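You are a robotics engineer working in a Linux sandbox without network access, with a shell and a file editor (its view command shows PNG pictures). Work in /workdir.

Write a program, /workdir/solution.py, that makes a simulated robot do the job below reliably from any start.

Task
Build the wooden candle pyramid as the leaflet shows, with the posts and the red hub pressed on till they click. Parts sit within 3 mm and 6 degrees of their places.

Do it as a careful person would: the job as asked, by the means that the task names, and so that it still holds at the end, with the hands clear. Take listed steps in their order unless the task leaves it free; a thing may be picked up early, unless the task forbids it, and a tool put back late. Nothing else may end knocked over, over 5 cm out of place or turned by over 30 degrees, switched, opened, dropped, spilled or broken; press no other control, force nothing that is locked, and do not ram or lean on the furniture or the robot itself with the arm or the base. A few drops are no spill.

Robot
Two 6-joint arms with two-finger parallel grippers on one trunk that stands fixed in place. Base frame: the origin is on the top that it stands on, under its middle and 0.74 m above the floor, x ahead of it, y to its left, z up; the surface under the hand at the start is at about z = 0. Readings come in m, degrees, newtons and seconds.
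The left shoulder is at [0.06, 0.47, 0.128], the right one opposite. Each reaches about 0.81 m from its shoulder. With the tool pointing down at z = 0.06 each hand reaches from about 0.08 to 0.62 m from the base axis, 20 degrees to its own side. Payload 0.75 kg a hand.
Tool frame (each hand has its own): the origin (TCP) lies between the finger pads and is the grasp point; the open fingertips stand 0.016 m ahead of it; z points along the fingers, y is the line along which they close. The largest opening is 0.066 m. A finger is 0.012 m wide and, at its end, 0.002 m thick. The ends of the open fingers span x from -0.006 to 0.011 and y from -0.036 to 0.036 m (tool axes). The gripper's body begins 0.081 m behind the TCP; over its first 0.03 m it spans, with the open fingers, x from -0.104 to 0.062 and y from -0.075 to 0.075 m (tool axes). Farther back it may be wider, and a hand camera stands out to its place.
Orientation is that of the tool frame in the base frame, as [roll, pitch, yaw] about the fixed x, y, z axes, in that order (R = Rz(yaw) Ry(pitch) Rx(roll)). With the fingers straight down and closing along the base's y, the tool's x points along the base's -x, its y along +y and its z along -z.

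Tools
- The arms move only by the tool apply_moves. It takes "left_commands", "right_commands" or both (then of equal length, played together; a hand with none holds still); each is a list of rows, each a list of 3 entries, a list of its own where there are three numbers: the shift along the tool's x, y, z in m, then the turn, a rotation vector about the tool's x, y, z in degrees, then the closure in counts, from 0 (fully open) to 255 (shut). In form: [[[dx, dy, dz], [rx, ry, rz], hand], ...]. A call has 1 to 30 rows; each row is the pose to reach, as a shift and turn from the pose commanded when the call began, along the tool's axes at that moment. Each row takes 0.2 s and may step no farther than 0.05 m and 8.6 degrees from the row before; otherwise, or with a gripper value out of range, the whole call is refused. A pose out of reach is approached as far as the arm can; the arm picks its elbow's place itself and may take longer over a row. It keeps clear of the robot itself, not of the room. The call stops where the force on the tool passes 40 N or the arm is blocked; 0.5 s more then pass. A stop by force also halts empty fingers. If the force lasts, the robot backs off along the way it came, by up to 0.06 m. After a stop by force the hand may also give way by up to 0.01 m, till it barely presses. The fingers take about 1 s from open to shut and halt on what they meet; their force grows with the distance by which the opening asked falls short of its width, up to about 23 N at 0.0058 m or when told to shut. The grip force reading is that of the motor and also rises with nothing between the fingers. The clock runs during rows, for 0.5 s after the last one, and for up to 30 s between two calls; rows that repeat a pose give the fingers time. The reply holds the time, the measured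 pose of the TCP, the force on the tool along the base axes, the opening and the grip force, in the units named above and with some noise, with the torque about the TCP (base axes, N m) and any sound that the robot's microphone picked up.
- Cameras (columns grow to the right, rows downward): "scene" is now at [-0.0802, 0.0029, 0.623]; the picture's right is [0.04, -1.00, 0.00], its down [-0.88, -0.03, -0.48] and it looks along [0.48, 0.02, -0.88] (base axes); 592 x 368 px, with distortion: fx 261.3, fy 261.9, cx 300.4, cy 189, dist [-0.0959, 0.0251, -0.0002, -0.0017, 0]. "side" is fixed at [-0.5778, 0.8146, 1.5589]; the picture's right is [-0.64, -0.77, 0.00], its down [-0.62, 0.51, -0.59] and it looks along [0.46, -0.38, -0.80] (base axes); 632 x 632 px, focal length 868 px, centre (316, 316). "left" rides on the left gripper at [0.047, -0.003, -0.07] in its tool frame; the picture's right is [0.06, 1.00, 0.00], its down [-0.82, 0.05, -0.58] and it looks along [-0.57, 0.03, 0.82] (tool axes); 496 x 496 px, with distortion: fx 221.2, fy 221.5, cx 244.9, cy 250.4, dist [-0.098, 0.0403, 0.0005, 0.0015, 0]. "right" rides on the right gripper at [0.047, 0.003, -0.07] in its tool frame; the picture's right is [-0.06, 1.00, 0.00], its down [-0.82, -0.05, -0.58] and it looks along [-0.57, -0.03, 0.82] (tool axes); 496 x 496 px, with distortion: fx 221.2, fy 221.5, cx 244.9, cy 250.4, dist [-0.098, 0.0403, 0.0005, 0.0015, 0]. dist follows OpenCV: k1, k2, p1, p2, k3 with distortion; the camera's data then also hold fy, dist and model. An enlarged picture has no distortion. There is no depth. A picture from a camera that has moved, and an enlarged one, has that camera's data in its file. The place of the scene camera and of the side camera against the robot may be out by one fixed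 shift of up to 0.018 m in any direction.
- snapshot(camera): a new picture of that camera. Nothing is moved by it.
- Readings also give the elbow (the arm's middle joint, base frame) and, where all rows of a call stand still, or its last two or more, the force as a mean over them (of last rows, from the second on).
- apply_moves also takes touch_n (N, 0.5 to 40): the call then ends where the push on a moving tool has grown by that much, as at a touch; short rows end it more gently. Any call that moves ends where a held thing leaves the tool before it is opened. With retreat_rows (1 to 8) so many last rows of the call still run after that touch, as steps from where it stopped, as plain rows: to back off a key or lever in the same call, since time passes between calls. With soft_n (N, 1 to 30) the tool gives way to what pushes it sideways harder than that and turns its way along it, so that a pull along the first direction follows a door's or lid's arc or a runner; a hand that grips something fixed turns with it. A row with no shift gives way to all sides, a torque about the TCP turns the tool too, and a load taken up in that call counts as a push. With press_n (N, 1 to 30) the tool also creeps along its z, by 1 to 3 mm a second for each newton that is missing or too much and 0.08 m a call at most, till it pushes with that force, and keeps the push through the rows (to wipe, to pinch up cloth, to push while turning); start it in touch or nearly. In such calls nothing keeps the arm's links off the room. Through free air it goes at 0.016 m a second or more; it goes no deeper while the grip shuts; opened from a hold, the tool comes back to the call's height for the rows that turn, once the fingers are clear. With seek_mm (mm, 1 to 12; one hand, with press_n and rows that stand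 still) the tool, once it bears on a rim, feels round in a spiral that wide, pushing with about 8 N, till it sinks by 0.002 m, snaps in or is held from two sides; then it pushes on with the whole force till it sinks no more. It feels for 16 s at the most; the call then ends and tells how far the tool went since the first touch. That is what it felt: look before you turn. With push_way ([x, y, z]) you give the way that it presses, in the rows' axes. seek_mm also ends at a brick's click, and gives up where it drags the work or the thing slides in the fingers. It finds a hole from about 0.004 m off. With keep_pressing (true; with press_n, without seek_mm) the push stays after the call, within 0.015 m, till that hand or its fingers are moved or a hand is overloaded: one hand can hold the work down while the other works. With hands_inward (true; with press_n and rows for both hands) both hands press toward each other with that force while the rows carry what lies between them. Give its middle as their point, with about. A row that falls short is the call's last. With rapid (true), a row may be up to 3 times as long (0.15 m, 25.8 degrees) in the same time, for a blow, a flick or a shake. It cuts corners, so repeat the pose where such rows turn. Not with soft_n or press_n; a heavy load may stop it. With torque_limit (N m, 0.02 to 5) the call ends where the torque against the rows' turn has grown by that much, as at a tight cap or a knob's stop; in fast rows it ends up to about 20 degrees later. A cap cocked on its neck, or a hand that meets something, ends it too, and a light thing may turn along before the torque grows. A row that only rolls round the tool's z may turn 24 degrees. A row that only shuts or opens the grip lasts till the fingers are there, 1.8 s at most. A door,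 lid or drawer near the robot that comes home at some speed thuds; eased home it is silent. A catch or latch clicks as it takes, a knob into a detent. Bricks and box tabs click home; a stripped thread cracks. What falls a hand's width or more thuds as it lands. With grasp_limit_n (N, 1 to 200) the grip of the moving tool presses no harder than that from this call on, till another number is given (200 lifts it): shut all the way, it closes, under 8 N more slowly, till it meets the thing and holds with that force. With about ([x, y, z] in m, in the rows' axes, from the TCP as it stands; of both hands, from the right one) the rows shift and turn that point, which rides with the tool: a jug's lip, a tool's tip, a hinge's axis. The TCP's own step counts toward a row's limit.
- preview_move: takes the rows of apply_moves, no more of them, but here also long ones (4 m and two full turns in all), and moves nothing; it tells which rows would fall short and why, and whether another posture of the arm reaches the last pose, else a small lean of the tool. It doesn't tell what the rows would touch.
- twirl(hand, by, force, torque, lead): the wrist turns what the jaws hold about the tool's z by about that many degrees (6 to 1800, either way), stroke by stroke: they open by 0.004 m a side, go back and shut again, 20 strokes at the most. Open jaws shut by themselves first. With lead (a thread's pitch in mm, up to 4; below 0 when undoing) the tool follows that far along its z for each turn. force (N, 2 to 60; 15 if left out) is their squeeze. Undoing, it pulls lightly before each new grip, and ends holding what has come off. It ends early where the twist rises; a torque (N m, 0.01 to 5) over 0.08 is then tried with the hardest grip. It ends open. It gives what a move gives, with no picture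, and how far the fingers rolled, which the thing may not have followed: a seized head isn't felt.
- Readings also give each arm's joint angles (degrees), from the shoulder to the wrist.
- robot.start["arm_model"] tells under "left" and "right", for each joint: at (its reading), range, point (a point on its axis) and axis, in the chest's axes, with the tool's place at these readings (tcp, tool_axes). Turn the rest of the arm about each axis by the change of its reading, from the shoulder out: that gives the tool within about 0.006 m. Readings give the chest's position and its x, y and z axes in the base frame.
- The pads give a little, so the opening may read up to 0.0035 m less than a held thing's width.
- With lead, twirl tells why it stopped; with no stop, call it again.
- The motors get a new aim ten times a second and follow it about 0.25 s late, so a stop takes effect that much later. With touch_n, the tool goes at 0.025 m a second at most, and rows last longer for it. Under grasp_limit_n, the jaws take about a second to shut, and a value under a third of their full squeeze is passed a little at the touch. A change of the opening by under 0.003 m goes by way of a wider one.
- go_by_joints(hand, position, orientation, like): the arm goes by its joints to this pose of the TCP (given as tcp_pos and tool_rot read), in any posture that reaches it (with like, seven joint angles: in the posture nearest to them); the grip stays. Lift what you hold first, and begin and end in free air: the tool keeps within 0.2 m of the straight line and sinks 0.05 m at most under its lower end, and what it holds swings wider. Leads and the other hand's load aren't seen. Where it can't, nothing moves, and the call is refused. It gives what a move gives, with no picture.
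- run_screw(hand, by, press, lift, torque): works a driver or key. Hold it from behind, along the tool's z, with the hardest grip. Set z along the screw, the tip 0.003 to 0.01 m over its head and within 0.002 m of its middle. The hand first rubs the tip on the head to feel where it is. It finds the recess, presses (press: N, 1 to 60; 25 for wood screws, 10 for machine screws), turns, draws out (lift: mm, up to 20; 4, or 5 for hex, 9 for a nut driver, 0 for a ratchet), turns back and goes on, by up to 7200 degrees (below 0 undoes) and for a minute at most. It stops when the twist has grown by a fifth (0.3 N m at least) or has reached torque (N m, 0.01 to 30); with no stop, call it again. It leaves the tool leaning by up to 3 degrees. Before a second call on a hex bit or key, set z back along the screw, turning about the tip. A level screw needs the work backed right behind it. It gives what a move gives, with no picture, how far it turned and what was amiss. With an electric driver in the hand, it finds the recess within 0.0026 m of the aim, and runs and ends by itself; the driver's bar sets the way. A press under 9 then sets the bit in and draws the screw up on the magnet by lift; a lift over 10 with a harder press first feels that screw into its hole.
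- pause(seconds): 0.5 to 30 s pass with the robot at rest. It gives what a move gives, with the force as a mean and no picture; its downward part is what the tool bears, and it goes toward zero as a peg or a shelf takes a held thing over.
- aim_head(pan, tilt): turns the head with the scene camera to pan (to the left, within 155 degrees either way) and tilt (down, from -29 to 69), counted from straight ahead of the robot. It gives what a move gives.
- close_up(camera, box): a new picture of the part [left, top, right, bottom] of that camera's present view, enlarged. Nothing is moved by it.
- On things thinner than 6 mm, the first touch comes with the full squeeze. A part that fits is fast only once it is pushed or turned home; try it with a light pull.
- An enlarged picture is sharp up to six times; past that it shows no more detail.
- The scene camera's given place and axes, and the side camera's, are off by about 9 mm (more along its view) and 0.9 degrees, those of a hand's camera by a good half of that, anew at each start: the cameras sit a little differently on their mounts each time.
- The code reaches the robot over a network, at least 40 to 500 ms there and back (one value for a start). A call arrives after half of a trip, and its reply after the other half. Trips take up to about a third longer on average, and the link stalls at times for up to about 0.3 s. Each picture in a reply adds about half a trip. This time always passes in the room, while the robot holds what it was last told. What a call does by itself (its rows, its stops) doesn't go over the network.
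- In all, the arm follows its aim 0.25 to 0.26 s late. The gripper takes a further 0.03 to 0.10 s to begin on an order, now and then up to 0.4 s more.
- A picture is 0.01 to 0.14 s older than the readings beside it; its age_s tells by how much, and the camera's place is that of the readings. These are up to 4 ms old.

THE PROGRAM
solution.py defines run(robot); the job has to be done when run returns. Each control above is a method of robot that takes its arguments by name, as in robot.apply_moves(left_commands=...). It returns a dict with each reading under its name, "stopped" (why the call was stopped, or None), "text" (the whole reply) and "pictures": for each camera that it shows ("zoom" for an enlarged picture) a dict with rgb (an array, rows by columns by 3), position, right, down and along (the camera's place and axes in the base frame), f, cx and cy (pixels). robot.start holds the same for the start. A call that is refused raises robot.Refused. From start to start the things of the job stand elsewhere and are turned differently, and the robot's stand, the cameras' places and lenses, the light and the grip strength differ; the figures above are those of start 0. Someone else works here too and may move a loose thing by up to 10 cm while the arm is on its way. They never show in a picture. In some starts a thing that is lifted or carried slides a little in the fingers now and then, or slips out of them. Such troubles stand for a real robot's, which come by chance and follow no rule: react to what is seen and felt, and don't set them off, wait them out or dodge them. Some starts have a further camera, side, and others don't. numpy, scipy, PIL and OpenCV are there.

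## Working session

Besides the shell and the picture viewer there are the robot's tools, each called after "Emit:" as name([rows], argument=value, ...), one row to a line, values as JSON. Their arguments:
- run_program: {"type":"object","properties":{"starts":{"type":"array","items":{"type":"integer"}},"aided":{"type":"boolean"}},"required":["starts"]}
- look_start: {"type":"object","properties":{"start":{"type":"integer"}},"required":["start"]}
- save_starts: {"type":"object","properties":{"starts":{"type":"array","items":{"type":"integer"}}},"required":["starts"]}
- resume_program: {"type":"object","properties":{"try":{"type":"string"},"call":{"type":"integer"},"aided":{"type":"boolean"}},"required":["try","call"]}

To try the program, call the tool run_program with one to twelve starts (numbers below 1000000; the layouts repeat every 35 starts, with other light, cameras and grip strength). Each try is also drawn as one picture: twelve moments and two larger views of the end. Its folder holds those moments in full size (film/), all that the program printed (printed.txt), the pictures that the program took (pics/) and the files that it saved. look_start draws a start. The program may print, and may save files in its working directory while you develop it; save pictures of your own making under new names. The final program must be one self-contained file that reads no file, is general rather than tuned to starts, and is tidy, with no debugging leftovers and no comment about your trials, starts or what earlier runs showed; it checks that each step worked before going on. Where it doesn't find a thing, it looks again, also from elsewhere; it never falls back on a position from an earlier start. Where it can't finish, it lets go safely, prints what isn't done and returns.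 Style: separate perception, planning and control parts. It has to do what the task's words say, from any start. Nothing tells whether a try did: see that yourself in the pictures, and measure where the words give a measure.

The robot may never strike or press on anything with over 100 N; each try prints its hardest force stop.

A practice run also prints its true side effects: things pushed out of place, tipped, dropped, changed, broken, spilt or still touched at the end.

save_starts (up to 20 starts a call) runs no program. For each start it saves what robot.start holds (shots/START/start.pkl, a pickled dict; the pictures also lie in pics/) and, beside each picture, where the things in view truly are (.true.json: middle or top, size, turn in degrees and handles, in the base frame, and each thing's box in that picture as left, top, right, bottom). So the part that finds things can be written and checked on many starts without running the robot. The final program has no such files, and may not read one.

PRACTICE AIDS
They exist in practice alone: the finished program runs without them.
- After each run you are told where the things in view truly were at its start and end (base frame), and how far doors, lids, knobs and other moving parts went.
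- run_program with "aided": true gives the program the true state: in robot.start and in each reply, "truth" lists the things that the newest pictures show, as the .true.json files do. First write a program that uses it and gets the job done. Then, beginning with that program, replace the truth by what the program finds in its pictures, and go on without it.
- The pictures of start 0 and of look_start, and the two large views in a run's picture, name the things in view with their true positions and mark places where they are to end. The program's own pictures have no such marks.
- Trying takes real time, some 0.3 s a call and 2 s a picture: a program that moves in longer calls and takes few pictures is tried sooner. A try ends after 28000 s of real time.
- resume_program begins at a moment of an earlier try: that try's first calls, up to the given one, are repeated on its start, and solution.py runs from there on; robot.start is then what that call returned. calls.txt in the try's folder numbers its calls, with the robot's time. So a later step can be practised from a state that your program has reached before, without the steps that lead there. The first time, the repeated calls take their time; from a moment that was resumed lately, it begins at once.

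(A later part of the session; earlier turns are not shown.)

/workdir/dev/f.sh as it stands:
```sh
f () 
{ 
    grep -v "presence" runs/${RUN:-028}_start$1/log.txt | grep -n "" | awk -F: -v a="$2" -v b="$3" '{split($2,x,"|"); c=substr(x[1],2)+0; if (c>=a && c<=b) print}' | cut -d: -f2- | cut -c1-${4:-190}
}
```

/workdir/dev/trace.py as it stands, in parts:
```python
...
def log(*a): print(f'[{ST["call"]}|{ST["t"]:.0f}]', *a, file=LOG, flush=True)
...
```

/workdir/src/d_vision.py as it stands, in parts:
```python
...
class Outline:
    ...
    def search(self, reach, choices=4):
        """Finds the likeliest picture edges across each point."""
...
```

View /workdir/runs/029_start18/film.png

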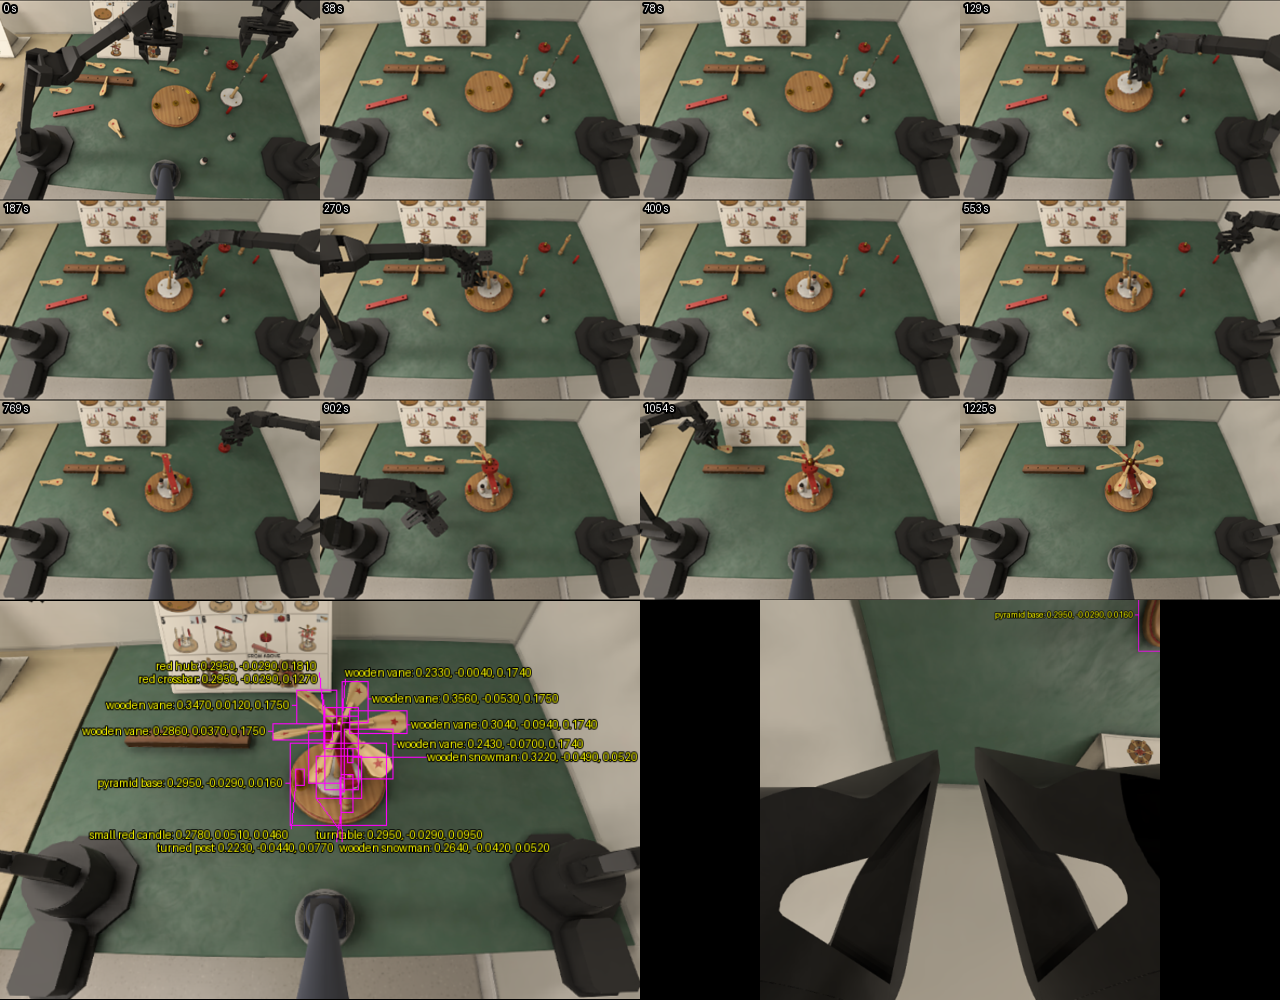

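```bash
cd /workdir; . dev/f.sh; export RUN=029; grep -A1 "LEFT snowman" runs/029_start18/log.txt | cut -c1-170; echo; f 18 112 175 | head -80
```

```text
[115|215]   LEFT snowman seated [-0.04  0.2   0.2  -0.21  0.44 -0.  ]
[115|215]   TRUTH [317. -55.  52.] 99.0 0 believed [315.3 -54.8  27.3] yaw 71 tilt 0.6
--
[172|335]   LEFT snowman seated [-0.27 -0.16  0.18  0.34 -0.28  0.  ]
[172|335]   TRUTH [263. -40.  52.] 56.0 0 believed [261.2 -39.8  27.2] yaw 114 tilt 0.4
--
[193|390]   LEFT snowman loose [272.4 116.7  -0.6] yaw -75 tilt 0.6
[193|390]   TRUTH [274. 116.  25.] -155.0 0 believed [272.4 116.7  -0.6] yaw -75 tilt 0.6
--
[217|439]   LEFT snowman seated [ 0.14 -0.04 -0.34  0.27  0.25 -0.  ]
[217|439]   TRUTH [302.   4.  52.] -179.0 0 believed [300.2   4.1  26.7] yaw -103 tilt 0.5

[115|215]   fit 49 right turntable ok sup 0.79 n 258 sur 0.8 [ 0.32 -0.26  0.17 -0.04  0.15  0.01]
[115|215]   turned turntable by -0.0 lead 330
[115|215]   fit 50 right snowman ok sup 0.71/0.70 n 173 sur 0.3 [-0.29  0.36  0.2  -0.21  0.44 -0.49]
[115|215]   LEFT snowman seated [-0.04  0.2   0.2  -0.21  0.44 -0.  ]
[115|215]   TRUTH [317. -55.  52.] 99.0 0 believed [315.3 -54.8  27.3] yaw 71 tilt 0.6
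[116|215] travel right to [ 399. -422.  373.] [  8.  -8.  72.   0. 100.   0.] room 17.1 25.0
[117|229] ===== PICK snowman left cost 4.6 grip 2 spare False at [  55.4 -135.2    0. ] yaw 0 tilt 0.0 
[118|231] travel left to [  74. -117.   62.] [-81.  39.  68. -29.  58.  66.] room 25.0 17.2
[121|238]   fit 51 left snowman ok sup 0.90 n 226 sur 1.1 [ 0.95 -1.19  0.32 -0.1  -0.07  0.  ]
[123|241]   fit 52 left snowman ok sup 0.91 n 228 sur 0.9 [ 0.26 -0.15  0.14  0.04 -0.02 -0.04]
[124|243]   grasp miss [ 0.84 -0.95 -0.95 -0.06 -0.07 -0.08] F [-1.4 10.1  1.4] gap 37.9 q [-82.  45.  65. -30.  54.  66.]
[127|247]   fit 53 left snowman ok sup 0.84 n 223 sur 0.7 [-0.06  0.76  0.14  0.17 -0.14 -0.16]
[127|247]   in hand [ 0.49 -0.21 -0.34 -0.16 -0.29 -0.2 ] F [ 0.6 -2.1 -4.6] gap 21.6 q [-82.  43.  62. -28.  59.  62.]
[127|247] ----- FIT snowman left [303.7   2.6  27. ] yaw 41 tilt 0.3
[127|247] travel left to [304.   7.  85.] [-55.  22.  93. -27.  44.  55.] room 13.0 14.9
[129|254]   fit 54 left snowman ok sup 0.91 n 203 sur 0.3 [-0.    0.08 -0.04  0.06 -0.07 -0.01]
[129|254]   fit 55 left turntable ok sup 0.95 n 260 sur 0.6 [ 0.19 -0.2  -0.29 -0.03 -0.13  0.67]
[129|254]   turned turntable by 0.7 lead 249
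[131|259]   fit 56 left snowman ok sup 0.87 n 176 sur 0.1 [-0.04 -0.01 -0.02  0.01 -0.02 -0.  ]
[131|259]   fit 57 left turntable ok sup 0.92 n 260 sur 0.5 [ 0.13  0.06  0.08 -0.05  0.    0.  ]
[132|259]   head says [-0.07  0.01 -0.   -0.14 -0.15] 0.81/252 0.80/85
[133|263]   lined up in 3 [-0.13  0.1   0.64  0.16 -0.18  0.  ] aside [0.2 0. ]
[134|264]   stroke -11.1 [ 1.15  0.05  5.28  0.02 -0.34 -0.  ] F [0.  3.  7.8] gap 21.5 q [-55.  25.  94. -30.  39.  57.]
[135|266]   stroke -7.3 [ 1.96 -0.8   0.62 -0.31 -0.73 -0.  ] F [-0.4  1.9 10.6] gap 21.5 q [-55.  25.  95. -32.  38.  59.]
[136|266]   fit 58 left snowman ok sup 0.30/0.61 n 189 sur 1.5 [ 1.22  1.23  0.99  6.3  -6.46 -0.03]
[136|266]   fit 59 left turntable ok sup 0.35/0.90 n 259 sur 1.1 [ 0.25 -0.02  0.66  3.51 -1.   -1.47]
[136|266] !!!!! SETBACK the snowman did not go home
[138|272]   stroke 25.0 [-4.76 -5.29  8.89  8.96  9.61 -0.36] F [ 0.1 -2.7 -5.9] gap 21.3 q [-56.  25.  94. -29.  41.  55.]
[139|274]   stroke 25.0 [-5.   -2.14 33.9   9.1   9.54 -0.36] F [ 0.5 -1.6 -3.9] gap 21.3 q [-55.  22.  92. -27.  45.  53.]
[140|275]   stroke 25.0 [-5.47 -1.67 59.91  9.14  9.56 -0.36] F [ 0.6 -1.8 -4.8] gap 21.3 q [-55.  20.  90. -25.  48.  50.]
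[140|275] ----- FIT snowman left [259.3 -35.3  29. ] yaw 115 tilt 3.6
[140|275] travel left to [254. -32.  86.] [-80.  27.  89.  43.  50. -86.] room 10.2 16.3
[142|282]   fit 60 left snowman ok sup 0.63/0.80 n 242 sur 0.9 [ 1.06  0.97 -0.22  4.07 -4.49 -0.06]
[142|282]   fit 61 left turntable ok sup 0.95 n 260 sur 1.7 [-0.31 -1.76  0.07  0.02 -0.02 -1.14]
[142|282]   turned turntable by 13.8 lead 196
[144|291]   fit 62 left snowman ok sup 0.81 n 219 sur 0.2 [ 0.05 -0.02 -0.01  0.15 -0.24  0.02]
[144|291]   fit 63 left turntable ok sup 0.90 n 260 sur 0.8 [ 0.01 -0.37  0.19 -0.02 -0.05 -0.03]
[145|291]   head says [ 0.01 -0.02  0.01 -0.    0.  ] 0.94/57 0.00/0
[149|299]   lined up in 6 [ 0.49  0.88 -1.09 -0.13 -0.21 -0.  ] aside [0.2  0.01]
[150|301]   stroke -9.4 [ 2.1   1.    6.84  0.05 -0.29 -0.  ] F [-0.8 -1.3  4.1] gap 21.3 q [-82.  32.  89.  55.  49. -98.]
[152|303]   stroke 18.0 [-1.64  1.    8.09  0.18  1.73  0.  ] F [-0.1  0.3 -3.9] gap 21.3 q [-82.  32.  88.  53.  51. -95.]
[153|303]   fit 64 left snowman ok sup 0.77 n 202 sur 0.1 [ 0.02  0.07 -0.02  0.25 -0.24 -0.01]
[153|303]   fit 65 left turntable ok sup 0.90 n 260 sur 0.7 [-0.41  0.27  0.14  0.04 -0.1  -0.07]
[153|303]   turned turntable by -3.1 lead 225
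[155|310]   fit 66 left snowman ok sup 0.80 n 224 sur 0.1 [ 0.02 -0.01 -0.01  0.04 -0.03  0.  ]
[155|310]   fit 67 left turntable ok sup 0.91 n 260 sur 0.3 [ 0.03 -0.07 -0.02  0.02 -0.   -0.03]
[156|310]   head says [-0.02 -0.06  0.03 -0.03  0.01] 0.94/57 0.00/0
[158|315]   lined up in 4 [-0.4  -0.6   0.14 -0.13 -0.05 -0.  ] aside [1. 0.]
[159|316]   stroke -10.6 [ 2.86 -0.66  6.31  0.22 -0.46 -0.  ] F [-1.  -1.2  6.8] gap 21.3 q [-82.  32.  90.  57.  48. -99.]
[161|319]   stroke 18.0 [-2.5  -0.84  4.6   0.19  1.88  0.  ] F [ 1.3 -1.7 -5.6] gap 21.3 q [-82.  32.  90.  55.  50. -96.]
[162|319]   fit 68 left snowman ok sup 0.77 n 192 sur 0.1 [-0.09 -0.14  0.03 -0.28  0.15  0.01]
[162|319]   fit 69 left turntable ok sup 0.86 n 260 sur 0.9 [ 0.37 -0.58  0.02  0.06 -0.03  0.48]
[162|319]   turned turntable by -2.5 lead 190
[164|325]   fit 70 left snowman ok sup 0.78 n 224 sur 0.1 [ 0.05  0.06 -0.    0.11 -0.11 -0.  ]
[164|325]   fit 71 left turntable ok sup 0.87 n 260 sur 0.6 [ 0.09  0.1  -0.04 -0.02 -0.03  0.79]
[165|325]   head says [-0.02 -0.02  0.01 -0.01  0.01] 0.93/48 0.00/0
[165|325]   lined up in 2 [-0.13 -0.07 -1.   -0.11  0.1  -0.  ] aside [-0.7  0. ]
[166|328]   stroke -9.5 [-0.93 -0.03  2.24 -0.01  0.09  0.  ] F [0.1 0.3 2.3] gap 21.3 q [-82.  31.  92.  56.  48. -99.]
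[167|329]   stroke -4.2 [-0.52  0.   -0.45 -0.02 -0.15 -0.  ] F [-0.5 -1.   4.2] gap 21.3 q [ -82.   31.   92.   57.   47. -100.]
[168|329]   fit 72 left snowman ok sup 0.76 n 207 sur 0.1 [-0.03 -0.02 -0.01 -0.01  0.02 -0.  ]
[168|329]   fit 73 left turntable ok sup 0.69/0.83 n 260 sur 0.4 [ 0.07 -0.13  0.16 -0.4   1.17 -1.07]
[172|335]   fit 74 left turntable ok sup 0.94 n 260 sur 0.5 [-0.19  0.01  0.2  -0.   -0.02  0.08]
[172|335]   turned turntable by 0.1 lead 941
[172|335]   fit 75 left snowman ok sup 0.89 n 170 sur 0.3 [-0.49 -0.16  0.17  0.34 -0.27  0.33]
[172|335]   LEFT snowman seated [-0.27 -0.16  0.18  0.34 -0.28  0.  ]
[172|335]   TRUTH [263. -40.  52.] 56.0 0 believed [261.2 -39.8  27.2] yaw 114 tilt 0.4
[173|335] travel left to [399. 422. 373.] [ -8.  -8.  72.   0. 100.   0.] room 22.0 25.0
[175|349] ===== PICK snowman right cost 8.1 grip 2 spare False at [ 150.3 -251.1    0. ] yaw -0 tilt 0.0 
[175|349] travel right to [ 173. -264.   62.] [  38.   -6.  137.   31.   65. -129.] room 25.0 16.5
```

```bash
cd /workdir; . dev/f.sh; export RUN=029; f 14 60 110; echo; f 19 45 75
```

```text
[61|123]   fit 29 right turntable ok sup 0.93 n 259 sur 0.3 [ 0.04  0.06  0.02  0.09  0.02 -0.01]
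[61|123]   fit 30 right base ok sup 0.95 n 146 sur 0.5 [-0.02 -0.2  -0.27 -0.04 -0.   -0.  ]
[63|125]   fit 31 right turntable ok sup 0.94 n 259 sur 0.3 [ 0.01  0.03  0.    0.05  0.01 -0.  ]
[63|125]   fit 32 right base ok sup 0.93 n 165 sur 0.5 [-0.01  0.01 -0.17 -0.    0.01 -0.05]
[64|125]   head says [-0.03  0.03  0.01 -0.01 -0.01] 0.91/228 0.66/256
[64|125]   lined up in 2 [ 0.68 -0.68 -0.86 -0.15  0.01 -0.  ] aside [ 0.2 -0. ]
[65|128]   stroke -9.6 [ 0.99  1.13  8.07 -0.05 -0.18  0.  ] F [2.3 1.9 2.6] gap 11.5 q [57. 34. 74.  1. 42. -7.]
[66|130]   stroke -10.1 [ 1.59  1.27  1.07  0.05 -0.37  0.  ] F [0.6 0.3 6.4] gap 11.5 q [57. 34. 74.  1. 40. -7.]
[67|131]   stroke -3.0 [ 3.12  1.54  0.87  0.09 -0.77  0.  ] F [-0.1 -0.5 10. ] gap 11.5 q [57. 34. 75.  1. 40. -7.]
[68|131]   fit 33 right turntable ok sup 0.33/0.94 n 259 sur 0.5 [-3.01  0.78  0.14  0.9   3.5   0.32]
[68|131]   fit 34 right base ok sup 0.93 n 136 sur 0.3 [ 0.04 -0.02 -0.08 -0.02  0.01 -0.  ]
[72|136]   fit 35 right turntable ok sup 0.87 n 251 sur 0.3 [ 0.32 -0.23  0.17 -0.05  0.29  0.26]
[72|136]   LEFT turntable seated [ 0.28 -0.2   0.17 -0.05  0.29  0.  ]
[72|136]   TRUTH [391.  32.  95.] -44.0 0 believed [388.1  36.2  19.2] yaw 76 tilt 0.2
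[73|136] ===== PICK snowman right cost 4.8 grip 2 spare False at [ 446.3 -404.1    0. ] yaw 0 tilt 0.0 
[74|142] travel right to [ 440. -379.   62.] [ 28.  18. 105. -32.  68. 118.] room 12.7 17.2
[76|148]   fit 36 right snowman ok sup 0.86 n 226 sur 1.0 [-1.39  0.12 -0.2   0.05  0.09  0.02]
[78|150]   fit 37 right snowman ok sup 0.86 n 228 sur 0.2 [-0.05 -0.03 -0.03  0.02  0.01  0.  ]
[79|152]   grasp miss [-1.13 -0.2  -0.72 -0.41  0.12  0.33] F [1.7 1.7 2.7] gap 38.2 q [ 25.  21. 109. -36.  61. 118.]
[82|156]   fit 38 right snowman ok sup 0.83 n 226 sur 1.2 [ 0.19 -1.08  0.53  0.41  0.29 -0.02]
[82|156]   in hand [ 0.25 -0.16 -0.2  -0.47 -0.35  0.23] F [ 0.  -1.2 -4.8] gap 21.6 q [ 25.  17. 106. -34.  65. 114.]
[82|156] ----- FIT snowman right [364.6  12.   27.2] yaw 136 tilt 0.2
[82|156] travel right to [363.   9.  85.] [57. 27. 85.  4. 38. -7.] room 25.0 14.7
[84|163]   fit 39 right snowman ok sup 0.74 n 212 sur 0.3 [-0.03 -0.03 -0.1   0.16  0.1  -0.  ]
[84|163]   fit 40 right turntable ok sup 0.90 n 260 sur 0.4 [-0.11  0.23 -0.17 -0.1   0.04  0.07]
[84|163]   turned turntable by 0.1 lead 87
[86|167]   fit 41 right snowman ok sup 0.72/0.73 n 201 sur 0.2 [ 0.03 -0.27 -0.24  0.6   0.41  0.04]
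[86|167]   fit 42 right turntable ok sup 0.89 n 260 sur 0.5 [ 0.13  0.04 -0.18  0.    0.06 -0.05]
[87|167]   head says [-0.01 -0.01  0.02 -0.01  0.05] 0.82/254 0.41/3
[88|170]   lined up in 3 [ 0.6   0.32  0.13 -0.05 -0.04 -0.  ] aside [ 0.2 -0. ]
[89|172]   stroke -10.6 [ 1.04  0.98  5.64 -0.03 -0.33  0.  ] F [-1.  -1.1  8.1] gap 21.6 q [57. 29. 88.  3. 32. -9.]
[91|174]   stroke 18.0 [-4.74  1.37  3.22  0.18  1.61 -0.  ] F [ 1.   2.3 -4.7] gap 21.6 q [57. 29. 88.  4. 35. -9.]
[92|174]   fit 43 right snowman ok sup 0.71/0.69 n 198 sur 1.1 [-0.19  0.56  0.37  2.84  0.5   0.02]
[92|174]   fit 44 right turntable FAIL sup 0.37/0.34 n 260 sur 0.9 [-0.13  0.6   0.03 -0.17 -0.02 -0.13]
[92|174]   turned turntable by 0.0 lead 20
[92|174] !!!!! SETBACK the turntable is not where it was
[94|183]   stroke 25.0 [-11.19   1.1    5.96   0.32   6.68  -0.  ] F [ 2.5  2.7 -6.4] gap 21.6 q [57. 29. 87.  4. 38. -9.]
[95|184]   stroke 25.0 [-11.64   1.65  33.45   0.36   6.58  -0.  ] F [-0.3 -0.7 -4.6] gap 21.6 q [57. 26. 85.  4. 42. -9.]
[95|184] ----- FIT snowman right [364.2  11.7  26.9] yaw 91 tilt 0.1
[95|184] travel right to [360.  10.  85.] [ 67.  31.  79. -33.  52.  67.] room 23.5 14.7
[97|188]   fit 45 right snowman ok sup 0.82 n 219 sur 0.5 [ 0.07  0.14 -0.1   0.41  0.07  0.01]
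[97|188]   fit 46 right turntable FAIL sup 0.15/0.14 n 260 sur 2.1 [-1.88 -0.89 -1.78  2.18  0.73  0.11]
[97|188]   turned turntable by 18.0 lead 44
[97|188] !!!!! SETBACK the turntable is not where it was
[99|192] travel right to [ 399. -422.  373.] [  8.  -8.  72.   0. 100.   0.] room 13.9 25.0
[101|199]   fit 47 scene base ok sup 0.11/0.94 n 226 sur 1.9 [-8.62  7.89  0.27 -0.01 -0.02  0.38]
[102|199]   fit 48 scene snowman ok sup 0.93 n 219 sur 0.3 [ 0.07  0.02 -0.    0.    0.01  0.  ]
[103|199]   fit 49 scene snowman ok sup 0.93 n 225 sur 0.4 [-0.09  0.06 -0.03 -0.   -0.01  0.  ]
[103|199] ----- FIT snowman right [365.3  -3.2  27.1] yaw 169 tilt 0.1
[103|199] travel right to [366.  -8.  85.] [ 48.  28.  84.  33.  48. -65.] room 25.0 14.5
[105|207]   fit 50 right snowman ok sup 0.80 n 214 sur 0.2 [-0.05  0.02 -0.04  0.2   0.08 -0.  ]
[105|207]   fit 51 right turntable ok sup 0.84 n 259 sur 0.7 [ 0.32  0.23 -0.46  0.04  0.03  1.  ]
[105|207]   turned turntable by -17.0 lead 91
[107|211]   fit 52 right snowman ok sup 0.82 n 204 sur 0.1 [ 0.01 -0.01 -0.01  0.05  0.01  0.  ]
[107|211]   fit 53 right turntable ok sup 0.86 n 260 sur 0.4 [-0.13  0.09  0.03  0.01  0.01  0.13]
[108|211]   head says [-0.07 -0.03  0.12  0.44 -0.35] 0.78/254 0.89/86
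[109|214]   lined up in 3 [-0.05 -0.17 -0.77 -0.27 -0.1  -0.  ] aside [ 0.2  -0.01]
[110|216]   stroke -9.7 [ 0.15  0.78  6.47  0.11 -0.12  0.  ] F [-1.2 -3.3  8.4] gap 21.6 q [ 50.  31.  86.  33.  44. -68.]

[46|86]   fit 25 right base ok sup 0.94 n 221 sur 1.1 [-0.4   2.19  1.38  0.08 -0.23  0.15]
[46|86] travel right to [265. -32. 195.] [ 70.  19.  71. -13.  82.  61.] room 25.0 25.0
[48|91]   fit 26 right base ok sup 0.93 n 219 sur 1.0 [-0.33  1.82 -0.98  0.21  0.08  0.22]
[48|91] travel right to [ 399. -422.  373.] [  8.  -8.  72.   0. 100.   0.] room 25.0 25.0
[50|97] prepared; lost [] offsets [-0.98 -0.08 -0.04  1.71 -1.03 -0.92] [-0.64 -0.19 -0.03  0.84  0.49  1.48] table (array([ -58.29, -579.59,   -0.  ]), array([789.94, 627.85,   0.  ]))
[50|97]   base error [ 1.99 -2.11]
[51|97] ===== PICK turntable right cost 2.2 grip 0 spare False at [ 489.5 -472.8   -0. ] yaw -45 tilt 0.0 
[52|99] travel right to [ 473. -456.   93.] [ 14.   7. 114. -35.  49.  80.] room 25.0 15.9
[54|103]   fit 27 right turntable FAIL sup 0.07/0.06 n 259 sur 2.2 [ 3.97  8.54  0.23  0.04 -0.02  0.83]
[54|103]   FORGET turntable [ 489.5 -472.8   -0. ] yaw -45 tilt 0.0
[56|103]   fit 28 right turntable ok sup 0.90 n 260 sur 1.0 [ 0.73  3.85  0.27  0.08 -0.04  0.15]
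[56|103]   turned turntable by -44.8 lead 82
[56|103]   FOUND turntable [ 536.3 -507.1    0. ] yaw -45 tilt 0.0
[56|103] !!!!! SETBACK the turntable is not where it was
[57|103] ===== PICK turntable right cost 2.1 grip 0 spare False at [ 536.3 -507.1    0. ] yaw -45 tilt 0.0 
[57|103] travel right to [ 520. -490.   93.] [  7.  13. 105. -32.  47.  71.] room 25.0 15.9
[59|114]   fit 29 right turntable ok sup 0.95 n 260 sur 0.4 [ 0.23 -0.08  0.05  0.02 -0.    0.1 ]
[61|116]   fit 30 right turntable ok sup 0.94 n 259 sur 0.4 [-0.06  0.11  0.14 -0.01  0.02  0.02]
[63|119]   grasp miss [-0.04 -1.21  0.4   0.36  0.44  0.  ] F [-6.8  0.   1.1] gap 40.2 q [  5.  19. 104. -35.  42.  71.]
[66|123]   fit 31 right turntable ok sup 0.94 n 260 sur 0.9 [-0.42 -0.48  0.77  0.13  0.31  0.35]
[66|123]   in hand [-0.47  0.26  1.5   0.59  0.14  0.33] F [ 0.1 -0.2 -4.9] gap 11.8 q [  5.  17. 101. -31.  47.  66.]
[66|123] ----- FIT turntable right [372.1 -12.   19. ] yaw 52 tilt 0.1
[66|123] travel right to [372. -12. 111.] [57. 23. 86. -4. 41.  7.] room 20.9 25.0
[68|129]   fit 32 right turntable ok sup 0.92 n 259 sur 0.2 [ 0.02 -0.04  0.05 -0.05 -0.09  0.02]
[68|129]   fit 33 right base ok sup 0.92 n 210 sur 0.3 [-0.07  0.26 -0.03 -0.01  0.01 -0.05]
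[70|132]   fit 34 right turntable ok sup 0.92 n 259 sur 0.1 [ 0.01 -0.01  0.02 -0.02 -0.04  0.01]
[70|132]   fit 35 right base ok sup 0.94 n 212 sur 0.3 [ 0.07 -0.01 -0.05 -0.04  0.   -0.03]
[71|132]   head says [-0. -0.  0.  0.  0.] 0.93/228 0.71/256
```

```bash
cd /workdir; cat dev/scat.py; python - <<'E'
import re,glob,numpy as np
rows=[]
for f in sorted(glob.glob('runs/02[89]_start*/log.txt')):
    prev=None
    for l in open(f):
        m=re.search(r'stroke (-?[\d.]+) \[([^\]]*)\]',l)
        if 'FIT' in l: kind=l.split('FIT')[1].split()[0]
        if m:
            v=np.array(m[2].split(),float); w=float(m[1])
            if w>0 and prev is not None and prev[0]<0: rows.append((kind,w,*(v-prev[1])[:3],prev[1][2]))
            prev=(w,v)
for k in set(r[0] for r in rows):
    a=np.array([r[1:] for r in rows if r[0]==k]); print(k,len(a),a.mean(0).round(1),a.std(0).round(1))
E
```

```text
"""python dev/scat.py runs.. : scatter of absolute line-up places, entered or not"""
import sys,glob,re,numpy as np,cv2,collections
A=((-0.5, 0), (-1.5, 0), (0.5, 0), (-1.5, 1), (-1.5, -1), (-2.5, 0), (0.5, 1), (0.5, -1))
RIM=dict(turntable=12,snowman=7.8,post=11.5,candle=11,crossbar=50,hub=12,vane=12,cross2=16)
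vec=lambda s:np.array(s.split(),float); D=collections.defaultdict(list)
for run in sys.argv[1:]:
  for d in sorted(glob.glob(f'/workdir/runs/{run}_start*')):
    lined=None
    for l in open(d+'/log.txt'):
        if '----- FIT' in l: kind=l.split()[3]; hand=l.split()[4]; k=0; lined=None
        m=re.search(r'lined up in \d+ \[(.*?)\]( aside \[(.*?)\])?',l)
        if m: lined=vec(m[1]); aside=vec(m[3]) if m[3] else np.array(A[k])
        m=re.search(r'stroke (\S+) \[(.*?)\] F \[(.*?)\].*q \[(.*?)\]',l)
        if m and lined is not None:
            a=vec(m[2]); ok=a[2]<RIM[kind]-2.5
            D[kind].append((*(lined[:2]+aside),*a[:2],ok,k,hand=='left',vec(m[4])[2])); k+=1; lined=None
            if ok and kind=='crossbar': kind='cross2'; k=0
im=np.full((1000,1600,3),255,np.uint8)
for n,(kind,r) in enumerate(D.items()):
    c=np.array([200+400*(n%4),250+500*(n//4)]); r=np.array(r,float)
    for g in range(-3,4):
        col=(0,0,0) if g==0 else (220,220,220)
        cv2.line(im,(c[0]+60*g,c[1]-220),(c[0]+60*g,c[1]+220),col); cv2.line(im,(c[0]-190,c[1]+60*g),(c[0]+190,c[1]+60*g),col)
    cv2.putText(im,kind,(c[0]-190,c[1]-225),0,.8,(0,0,0),2)
    for x,y,ax,ay,ok,k,left,q in r:
        p=(int(c[0]+60*y),int(c[1]-60*x)); cv2.circle(im,p,5,(0,160,0) if ok else (0,0,255),-1 if k==0 else 1)
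    ok=r[:,4]>0; print(kind,len(r),'ok',ok.sum(),'mean ok',r[ok,:2].mean(0).round(2),'after',r[ok,2:4].mean(0).round(2),'fail',r[~ok,:2].mean(0).round(2) if (~ok).any() else '', 'by along',[(b,f'{(ok&m).sum()}/{m.sum()}') for b in np.arange(-2.5,2,.5) for m in [(r[:,0]>=b)&(r[:,0]<b+.5)] if m.any()].__repr__().replace('np.float64',''))
cv2.imwrite('/tmp/a.png',im)
crossbar 3 [16.7 -1.9  0.2  9.1 37. ] [ 1.9  0.2  0.5  2.6 16.4]
hub 4 [18.  -2.1 -0.3 18.5 11.3] [0.  0.9 0.2 5.9 0.3]
snowman 53 [18.4 -4.6 -0.   2.6  6. ] [1.6 1.1 1.1 3.1 1.6]
vane 26 [18.  -2.3  0.  18.7 12.5] [0.  0.7 0.5 7.3 0.4]
candle 60 [18.  -3.6  0.1  6.  10. ] [0.  1.6 0.5 3.6 0.6]
post 14 [18.  -5.9 -0.2  1.7 11.5] [0.  1.1 0.4 1.7 0.4]
turntable 11 [18.  -5.7  0.   1.2 11.7] [0.  0.9 0.6 1.3 0.7]
```

```bash
cd /workdir; python dev/scat.py 028 029; cat src/k_plan.py
```

```text
turntable 35 ok 24 mean ok [-0.21  0.16] after [0.01 0.14] fail [-1.01  0.  ] by along [((-2.5), '0/3'), ((-1.5), '2/4'), ((-1.0), '7/12'), ((-0.5), '6/6'), ((0.0), '6/6'), ((0.5), '3/3'), ((1.5), '0/1')]
snowman 125 ok 75 mean ok [-0.27  0.02] after [-0.02  0.07] fail [ 0.45 -0.08] by along [((-2.5), '0/3'), ((-1.5), '13/14'), ((-1.0), '14/19'), ((-0.5), '19/25'), ((0.0), '15/24'), ((0.5), '8/21'), ((1.0), '5/11'), ((1.5), '0/4')]
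post 62 ok 48 mean ok [-0.24  0.01] after [-0.   -0.01] fail [-0.03 -0.04] by along [((-2.5), '0/1'), ((-1.5), '7/11'), ((-1.0), '10/11'), ((-0.5), '16/17'), ((0.0), '6/8'), ((0.5), '8/9'), ((1.0), '1/3'), ((1.5), '0/1')]
candle 108 ok 48 mean ok [-0.14 -0.05] after [ 0.47 -0.04] fail [-0.23  0.09] by along [((-2.5), '1/2'), ((-2.0), '1/6'), ((-1.5), '2/15'), ((-1.0), '9/16'), ((-0.5), '14/19'), ((0.0), '13/20'), ((0.5), '5/15'), ((1.0), '3/8'), ((1.5), '0/3')]
crossbar 25 ok 23 mean ok [-0.22  0.12] after [-0.04  0.05] fail [1.4  1.35] by along [((-1.5), '4/4'), ((-1.0), '4/5'), ((-0.5), '6/6'), ((0.0), '5/5'), ((0.5), '4/4')]
cross2 24 ok 23 mean ok [-0.12  0.03] after [-0.09  0.05] fail [-0.78 -0.44] by along [((-2.5), '1/1'), ((-1.5), '1/1'), ((-1.0), '3/4'), ((-0.5), '7/7'), ((0.0), '8/8'), ((0.5), '2/2'), ((1.0), '1/1')]
hub 27 ok 23 mean ok [-0.24  0.04] after [ 0.08 -0.04] fail [-1.4   0.27] by along [((-2.5), '0/2'), ((-1.5), '3/3'), ((-1.0), '5/7'), ((-0.5), '6/6'), ((0.0), '7/7'), ((0.5), '2/2')]
vane 152 ok 126 mean ok [-0.1  0. ] after [-0.17  0.01] fail [-0.18  0.1 ] by along [((-2.5), '0/1'), ((-2.0), '1/4'), ((-1.5), '5/7'), ((-1.0), '20/23'), ((-0.5), '45/48'), ((0.0), '34/41'), ((0.5), '19/24'), ((1.0), '2/4')]


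# ======================================================================================
# Planning: which hand takes which part where, and by which grip
# ======================================================================================

class Grip:
    """The tool's frame in a part's, and the opening with which to take it. A spare grip only serves to move it."""

    def __init__(self, cost, frame, gap, spare=False):
        self.cost, self.frame, self.gap, self.spare = cost, frame, gap, spare


def nip(frame, yaw, pitch, beyond=0.0):
    """The tool on a straight part, with the fingertips this far beyond the frame's origin."""
    return frame @ pose(aimed(yaw, pitch)) @ shift(-2, 0, beyond - FINGER_TIP)


def round_grips(z, depth, gap, best, fallen_z, beyond):
    """Grips on a turned part at the height z, with the TCP short of its axis by depth.

    The flat ones are for a fallen part, also narrower and shallower for where it lies against something."""
    grips = [Grip(abs(pitch - best) / 12, pose(aimed(0, pitch), Z * z) @ shift(-1, 0, -depth), gap, pitch < 0)
             for pitch in (10, 20, 30, 40, -15, -30)]
    for pitch, side in itertools.product((90, 75, 60, 52, 45), (1, -1)):
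        deep = beyond - (90 - pitch) / 15
        grips += [Grip(3, nip(shift(z=fallen_z), 0, side * pitch, deep), gap, True),
                  Grip(5, nip(shift(z=fallen_z), 0, side * pitch, max(deep - 4, 1.5)), 0.5 * gap + 8, True)]
    return grips


def crossbar_grips():
    grips = [Grip(abs(pitch - 20) / 12 + abs(x) / 15, nip(shift(x, 0, 5), 180, pitch), 40, abs(x) > 30 or pitch < 0)
             for x in (0, -30, 30, -60, 60, -78, 78) for pitch in (-30, -15, 5, 20, 35)]
    return grips + [Grip(3 + abs(x) / 15, nip(pose(rot(X * -90), (x, 0, 6)), yaw, pitch), 28, True)
                    for x in (0, -40, 40) for yaw in (0, 180) for pitch in (-20, 0, 25)]


def vane_grips():
    grips = [Grip(abs(pitch - 22) / 12, nip(shift(1, 0, 3.5), 180, pitch), 22, pitch > 30) for pitch in (10, 20, 30, 40)]
    for yaw, pitch in itertools.product((0, 180), (10, 25, -10, 40, -30)):
        for roll in range(0, 360, 15):
            stem = pose(rot(X * roll), (14, 0, 5.1))
            grips.append(Grip(1 + abs(wrap(roll, 90)) / 30, nip(stem, yaw, pitch, 3 + abs(wrap(roll, 90)) / 20), 24, True))
        for roll in (0, 180):
            blade = pose(rot(X * (BLADE_TWIST + roll)), (54, 0, 5))
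            grips.append(Grip(4, nip(blade, yaw, pitch, 3.5), 48, True))
    peg = pose(rot(X * 180), (0, 0, -6))
    return grips + [Grip(3, nip(peg, yaw, pitch, 2), 18, True) for yaw in (90, -90) for pitch in (22, -22, 32, -32)]


class Landing:
    """A way to set a part down: the attitude in which it is let go, and the rest into which it settles."""

    def __init__(self, kind, rest, attitude):
        self.kind, self.rest, self.attitude = kind, rest, kind.landed(attitude)

    @functools.lru_cache(4096)
    def suits(self, grip):
        tools = [self.attitude @ turn @ grip.frame for turn in HANDLING[self.kind].spins]
        return any(tool[2, 2] < FLATTEST and clears_table(tool, grip.gap) for tool in tools)


class Handling:
    """How a kind is held and fitted.

    parting: the opening that lets it go; rim: its height over the seat where it meets it;
    aim: how closely it has to be lined up; tips: for a rest, an attitude from which it tips into that."""

    def __init__(self, kind, grips, parting, rim, aim, tips=(), clicks=False):
        self.parting, self.rim, self.aim, self.clicks = parting, rim, aim, clicks
        self.spins = [spin(angle) for angle in range(0, 360, kind.period if kind.period >= 180 else 15)]
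        seen = [carry(inverse(grip.frame), kind.cloud) for grip in grips]
        self.grips = [grip for grip, points in zip(grips, seen)
                      if PALM.distance(points).min() > 10 and make_fingers(grip.gap).distance(points).min() > 0]
        self.usual = [grip for grip in self.grips if not grip.spare]
        self.landings = [Landing(kind, *way) for way in sorted([*enumerate(kind.rests), *tips], key=FIRST)]


HANDLING = {
    TURNTABLE: Handling(TURNTABLE, round_grips(50, 4, 40, 28, 50, 12), 40, 12, 0.9, [(0, lying(0, 28))]),
    SNOWMAN: Handling(SNOWMAN, round_grips(15, 9, 38, 28, 19.5, 9), 36, 7.8, 0.9),
    POST: Handling(POST, round_grips(52, 4, 36, 20, 56, 8), 34, 11.5, 0.8, clicks=True),
    CANDLE: Handling(CANDLE, round_grips(38, 6, 32, 22, 40, 5), 30, 11, 0.9),
    CROSSBAR: Handling(CROSSBAR, crossbar_grips(), 38, 16, 0.7, [(0, lying(0, 0, 50))]),
    HUB: Handling(HUB, round_grips(26, 10, 34, 20, 28, 8), 32, 12, 0.8, [(0, lying(0, 28))], clicks=True),
    VANE: Handling(VANE, vane_grips(), 17, 12, 0.6, [(0, lying(0, 4, -50)), (1, lying(0, -4, -108))]),
}
STAND_OFF, LIFT, FLATTEST = 45, 35, -0.45
Move = collections.namedtuple('Move', 'cost hand part grip hold spot')


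def strain(joints):
    """How awkward a posture is: near the end of the reach or of a joint's range, or twisted."""
    if not is_sound(joints) or joints[2] < 30 or joints[4] < 16 or (np.abs(joints[[3, 5]]) > 158).any():
        return np.inf
    short = np.array([48 - joints[2], joints[2] - 140, 38 - joints[4], joints[4] - 105, abs(joints[5]) - 135,
                      80 - wrist_radius(joints)]).clip(0)
    return float(abs(joints[3]) / 60 + abs(joints[5]) / 90 + short @ (0.15, 0.1, 0.12, 0.1, 0.1, 0.08))


class Reach:
    """The best way for a hand to hold a part by one grip in one of several frames.

    Its floor is known at once; its cost, which counts the room round the hand, is worked out on demand."""

    def __init__(self, space, frames, grip, rise=LIFT):
        self.space, self.grip, self.rise, self.frame = space, grip, rise, None
        tools = [(frame @ grip.frame, frame) for frame in frames if frame[2] @ grip.frame[:, 2] < FLATTEST]
        self.options = sorted(((strain(space.kinematics.solve(tool)) + 3 * space.dislike(tool), frame)
                               for tool, frame in tools), key=FIRST)
        self.floor = self.options[0][0] if self.options else np.inf

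    def cost(self):
        best = np.inf
        for floor, frame in self.options:
            if floor >= best - 0.3:
                break
            tool = frame @ self.grip.frame
            ways = (-STAND_OFF * tool[:3, 2], Z * self.rise)
            cost = max(floor, *(strain(self.space.kinematics.solve(moved(tool, way))) - 1 for way in ways))
            room = self.space.room_along(tool, *ways, enough=8.0) if cost < best else -1
            cost += (8 - room) / 3 if room >= 0 else np.inf
            if cost < best and -np.inf < self.space.room_at(moved(tool, ways[0] + Z * 50), enough=0.0) < 0:
                cost += 4
            if cost < best:
                best, self.frame = cost, frame
        return best

    def hold(self, part):
        """The tool's frame in the part's."""
        return inverse(part.world()) @ self.frame @ self.grip.frame


def cheapest(choices, count=1, limit=np.inf):
    """The best few of the choices (extra cost, reaches, anything), each with its whole cost first."""
    best = []
    for floor, extra, reaches, about in sorted(((extra + sum(reach.floor for reach in reaches), extra, reaches, about)
                                                for extra, reaches, about in choices), key=FIRST):
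        bar = best[-1][0] if len(best) == count else limit
        if floor >= bar:
            break
        for reach in reaches:
            floor += reach.cost - reach.floor if floor < bar else 0
        if floor < bar:
            best = sorted(best + [(floor, reaches, about)], key=FIRST)[:count]
    return best


class Planner:
    REGRIP = 7

    def __init__(self, scene):
        self.scene, self.hands = scene, list(scene.hands.values())
        self.taboos, self.leeway = {hand: [] for hand in self.hands}, 0

    def space(self, hand, gap, *without, leeway=0):
        """The free space of the bare hand, with the other hand taken to be out of the way."""
        shapes = self.scene.shapes(hand.load, *self.hands, *without)
        return Space(hand.kinematics, shapes, gap, None, self.leeway + leeway, self.taboos[hand])

    def roadway(self, hand):
        """The free space of the hand as it is now, load and all."""
        load = carry(hand.load.frame, hand.load.kind.cloud) if hand.load else None
        return Space(hand.kinematics, self.scene.shapes(hand.load, hand), hand.gap, load)

    def at_rest(self, space, kind, frame, grip):
        return Reach(space, [frame @ turn for turn in HANDLING[kind].spins], grip)

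    def at_seat(self, space, seat, grip):
        return Reach(space, [seat.world() @ turn for turn in HANDLING[seat.kind].spins], grip, rim_height(seat.kind) + 25)

    def picks(self, kind):
        """For each hand, loose part and grip: the grip's cost and the reach."""
        for hand, part in itertools.product(self.hands, self.scene.loose(kind)):
            spaces = {gap: self.space(hand, gap, part) for gap in {grip.gap for grip in HANDLING[kind].grips}}
            frame = part.world()
            for grip in HANDLING[kind].grips:
                yield grip.cost, [self.at_rest(spaces[grip.gap], kind, frame, grip)], (hand, part)

    def fittings(self, kind):
        """For each hand, free seat and grip: the grip's cost and the reach."""
        for hand in self.hands:
            space = self.space(hand, HANDLING[kind].parting)
            for seat, grip in itertools.product(self.scene.free(kind), HANDLING[kind].usual):
                yield grip.cost, [self.at_seat(space, seat, grip)], (hand, seat)

    def next_move(self, kind):
        """The best move: a part goes straight to a seat or to a spot from where it gets there, or the rotor is turned."""
        picks, fittings = list(self.picks(kind)), list(self.fittings(kind))
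        if not cheapest(fittings):
            return self.cranking(kind)
        direct = [(extra, pick + fitting, (hand, part))
                  for (extra, pick, (hand, part)), (_, fitting, (other, _)) in itertools.product(picks, fittings)
                  if hand is other and pick[0].grip is fitting[0].grip]
        moves = [Move(cost, hand, part, pick.grip, pick.hold(part), None) for cost, (pick, _), (hand, part) in cheapest(direct)]
        if moves and moves[0].cost < self.REGRIP + 6:
            return moves[0]
        rests = {part: kind.leans(part.world()).argmin() for part in self.scene.loose(kind)}
        for landing in HANDLING[kind].landings:
            able = [pick for pick in picks if landing.rest <= rests[pick[2][1]] and landing.suits(pick[1][0].grip)]
            firsts = [(cost, pick.grip, hand, (part, pick)) for cost, (pick,), (hand, part) in self.best_of_each(able)]
            moves += [Move(cost, hand, part, pick.grip, pick.hold(part), put.frame) for cost, (put, _), (hand, (part, pick))
                      in cheapest(self.handovers(landing, firsts, fittings), limit=moves[0].cost if moves else np.inf)]
            if moves:
                return min(moves, key=FIRST)
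        return None

    def best_of_each(self, choices):
        return [best for hand in self.hands for best in cheapest([choice for choice in choices if choice[2][0] is hand], 2)]

    def onward(self, landing, fittings):
        """The grips by which a part gets on after this landing: into its seat, or else into a better rest."""
        if landing.rest == 0:
            return [(cost, fitting.grip, hand, None) for cost, (fitting,), (hand, _) in self.best_of_each(fittings)]
        handling = HANDLING[landing.kind]
        lies = next(other for other in handling.landings if other.rest == landing.rest)
        grips = [grip for better in handling.landings if better.rest < landing.rest
                 for grip in sorted(handling.grips, key=lambda grip: grip.cost) if lies.suits(grip) and better.suits(grip)]
        return [(grip.cost, grip, hand, None) for hand in self.hands for grip in grips[:4]]

    def handovers(self, landing, firsts, fittings):
        """The choices of landing a part by one of the first grips, and taking it anew by one that brings it on."""
        kind, lasts = landing.kind, self.onward(landing, fittings) if firsts else []
        spaces = {(hand, grip): self.space(hand, grip.gap) for _, grip, hand, _ in firsts + lasts}
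        settled = kind.landed(kind.rests[landing.rest])
        for spot in self.spots(landing) if lasts else ():
            puts, takes = ([(cost, self.at_rest(spaces[hand, grip], kind, spot @ frame, grip), (hand, about))
                            for cost, grip, hand, about in ends]
                           for ends, frame in ((firsts, landing.attitude), (lasts, settled)))
            for (first, put, about), (last, take, _) in itertools.product(puts, takes):
                yield self.REGRIP + first + last, [put, take], about

    def held_grip(self, hand, seated):
        """The grip by which the hand really holds its load, with the opening that lets it go in a seat or on the table."""
        return Grip(0, inverse(hand.load.frame), HANDLING[hand.load.kind].parting if seated else hand.gap + 14)

    def seat_for(self, hand):
        """A seat that the load can be brought to as it is held, and its frame there; else None."""
        kind, grip = hand.load.kind, self.held_grip(hand, True)
        space = self.space(hand, grip.gap, leeway=2)
        choices = [(0, [self.at_seat(space, seat, grip)], seat) for seat in self.scene.free(kind) if is_steady(kind, grip)]
        return next(((seat, reach.frame) for _, (reach,), seat in cheapest(choices)), None)

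    def spot_for(self, hand, planned=None):
        """A frame on the table in which to set the load down as it is held; else None."""
        kind, grip = hand.load.kind, self.held_grip(hand, False)
        space = self.space(hand, grip.gap, leeway=2)

        def options():
            if planned is not None:
                yield [(0, [self.at_rest(space, kind, planned, grip)], None)]
            landings = [landing for landing in HANDLING[kind].landings if landing.suits(grip)]
            for landing in landings:
                yield self.handovers(landing, [(0, grip, hand, None)], list(self.fittings(kind)))
            for landing in landings + [Landing(kind, None, pose(aimed(0, 10)) @ hand.load.frame)]:
                yield [(0, [self.at_rest(space, kind, spot @ landing.attitude, grip)], None) for spot in self.spots(landing)]

        return next((reaches[0].frame for choices in options() for _, reaches, _ in cheapest(choices)), None)

    def supplier(self, kind):
        """The hand that is to fit the next parts to the rotor: the one nearest to them, if it reaches."""
        seat = self.scene.free(kind)[0]
        axis = seat.parent.world()[:3, 3]

        def cost(hand):
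            facing = shift(*axis) @ spin(bearing(hand.kinematics.shoulder - axis) - yaw_of(seat.frame)) @ seat.frame
            tool = moved(facing, Z * 40) @ HANDLING[kind].usual[-2].frame
            away = sum(norm(hand.kinematics.shoulder - part.world()[:3, 3]) for part in self.scene.loose(kind))
            return strain(hand.kinematics.solve(tool)) > 3, away

        return min(self.hands, key=cost)

    def swing(self, hand, tool, kind):
        """How much nearer a swing of the rotor can bring a free seat to its supplier, and the poses of that swing."""
        best = (0, [])
        if not self.scene.free(kind):
            return best
        rotor = self.scene.one(TURNTABLE)
        axis, space = shift(*rotor.world()[:3, 3]), self.space(hand, HANDLING[kind].parting, *self.scene.family(rotor))
        facing = bearing(self.supplier(kind).kinematics.shoulder - axis[:3, 3])
        bearings = np.array([bearing(seat.world()[:3, 3] - axis[:3, 3]) - facing for seat in self.scene.free(kind)])
        for step in (-5, 5):
            tools = []
            for angle in range(step, 25 * step, step):
                tools.append(axis @ spin(angle) @ inverse(axis) @ tool)
                ends = (tools[-1], tools[-1] @ shift(z=-STAND_OFF))
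                awkward = max(strain(hand.kinematics.solve(end)) for end in ends)
                if awkward > 3.5 or space.room_at(*ends) < 3:
                    break
                before, after = (max(np.abs(wrap(bearings + turn)).min(), 20) for turn in (0, angle - 2.4 * step))
                best = max(best, (before - after - 8 * awkward, tools[:]), key=FIRST)
        return best

    def cranking(self, kind):
        """The best move that only turns the rotor, by a part already fitted to it."""
        moves = []
        for hand, seat in itertools.product(self.hands, self.scene.seats):
            if seat.kind is kind and seat.part and seat.parent is not self.scene.one(BASE):
                space = self.space(hand, HANDLING[kind].parting, seat.part)
                grips = [Grip(grip.cost, grip.frame, HANDLING[kind].parting) for grip in HANDLING[kind].usual]
                for cost, (reach,), _ in cheapest([(grip.cost, [self.at_seat(space, seat, grip)], None) for grip in grips]):
                    gain = self.swing(hand, reach.frame @ reach.grip.frame, kind)[0]
                    moves += [Move(cost - gain / 10, hand, seat.part, reach.grip, reach.hold(seat.part), None)] * int(gain > 0)
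        return min(moves, key=FIRST, default=None)

    def outlook(self, hand, point, turn):
        """A pose well above everything from which the hand's camera sees the point, turned off the arm's heading."""
        yaw, space = bearing(point - hand.kinematics.shoulder) + turn, self.roadway(hand)
        for height, back, pitch in itertools.product((195, 250), (110, 160, 210), (15, 30) if turn else (35, 15)):
            tool = pose(aimed(yaw, pitch), point * (1, 1, 0) - heading(yaw) * back + Z * height)
            if strain(hand.kinematics.solve(tool)) < 3 and space.room_at(tool) >= 25:
                return tool
        return None

    def spots(self, landing):
        """Frames on the bare table over which a part may be landed, in the reach of both hands or of either."""
        kind, (low, high) = landing.kind, self.scene.table
        wide = np.linalg.norm(carry(landing.attitude, kind.cloud)[:, :2], axis=1).max()
        places = np.pad(grid(*(np.arange(low[k] + 110, high[k] - 110, 45) for k in (0, 1))), ((0, 0), (0, 1)))
        absent = self.hands + [hand.load for hand in self.hands]
        room = np.min([solid.distance(carry(inverse(frame), places + Z * 10)) for solid, frame in self.scene.shapes(*absent)], 0)
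        places = places[np.argsort(-np.minimum(room, wide + 50) + np.abs(places - (270, 0, 0)) @ (0.1, 0.04, 0))]
        zones = (cdist(places, [hand.kinematics.shoulder for hand in self.hands]) < 590) @ (1, 2)
        places = np.vstack([places[zones == zone][:count] for zone, count in ((3, 24), (1, 8), (2, 8))])
        yaws = range(0, 360, 30) if tilt_of(landing.attitude) > 1 else range(0, 180, 30) if kind is CROSSBAR else [0]
        spots = (shift(*place) @ spin(yaw) for place in places for yaw in yaws)
        return [spot for spot in spots if self.scene.clearance(kind, spot @ landing.attitude, *absent) > 22]


def rim_height(kind):
    """The height over its seat where a part first meets the pyramid."""
    return SHAFT_TOP + WASHER_TOP - PLATE_TOP - POST_SHOULDER if kind is CROSSBAR else HANDLING[kind].rim


def is_steady(kind, grip):
    """Whether this grip is near enough to one that is meant for fitting the part."""
    handling = HANDLING[kind]
    steps = [difference(turn @ usual.frame, grip.frame) for usual in handling.usual for turn in handling.spins]
    return abs(grip.frame[2, 1]) < 0.14 and any(norm(step[:3]) < 20 and norm(step[3:]) < 25 for step in steps)


def squarings(kind, hold):
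    """The rolls by which a part may square itself between the closing fingers."""
    askew = wrap(bearing(hold[1:3, 1]), 90)
    if kind is not VANE or abs(hold[0, 1]) > 0.5 or abs(askew) < 8:
        return [np.eye(4)]
    return [shift(z=5.1) @ pose(rot(X * roll)) @ shift(z=-5.1) for roll in (0, askew, askew - 90 * np.sign(askew))]


def slides(load):
    """The larger changes of a part that has slid between the fingers; `load` is its frame in the tool's."""
    pinch = shift(z=FINGER_TIP / 2)
    steps = [pose(rot(Y * angle)) for angle in (12, -12, 25, -25, 40, -40)] + [shift(*way) for way in (8 * X, -8 * X, 8 * Z)]
    return [inverse(load) @ pinch @ step @ inverse(pinch) @ load for step in steps]
```

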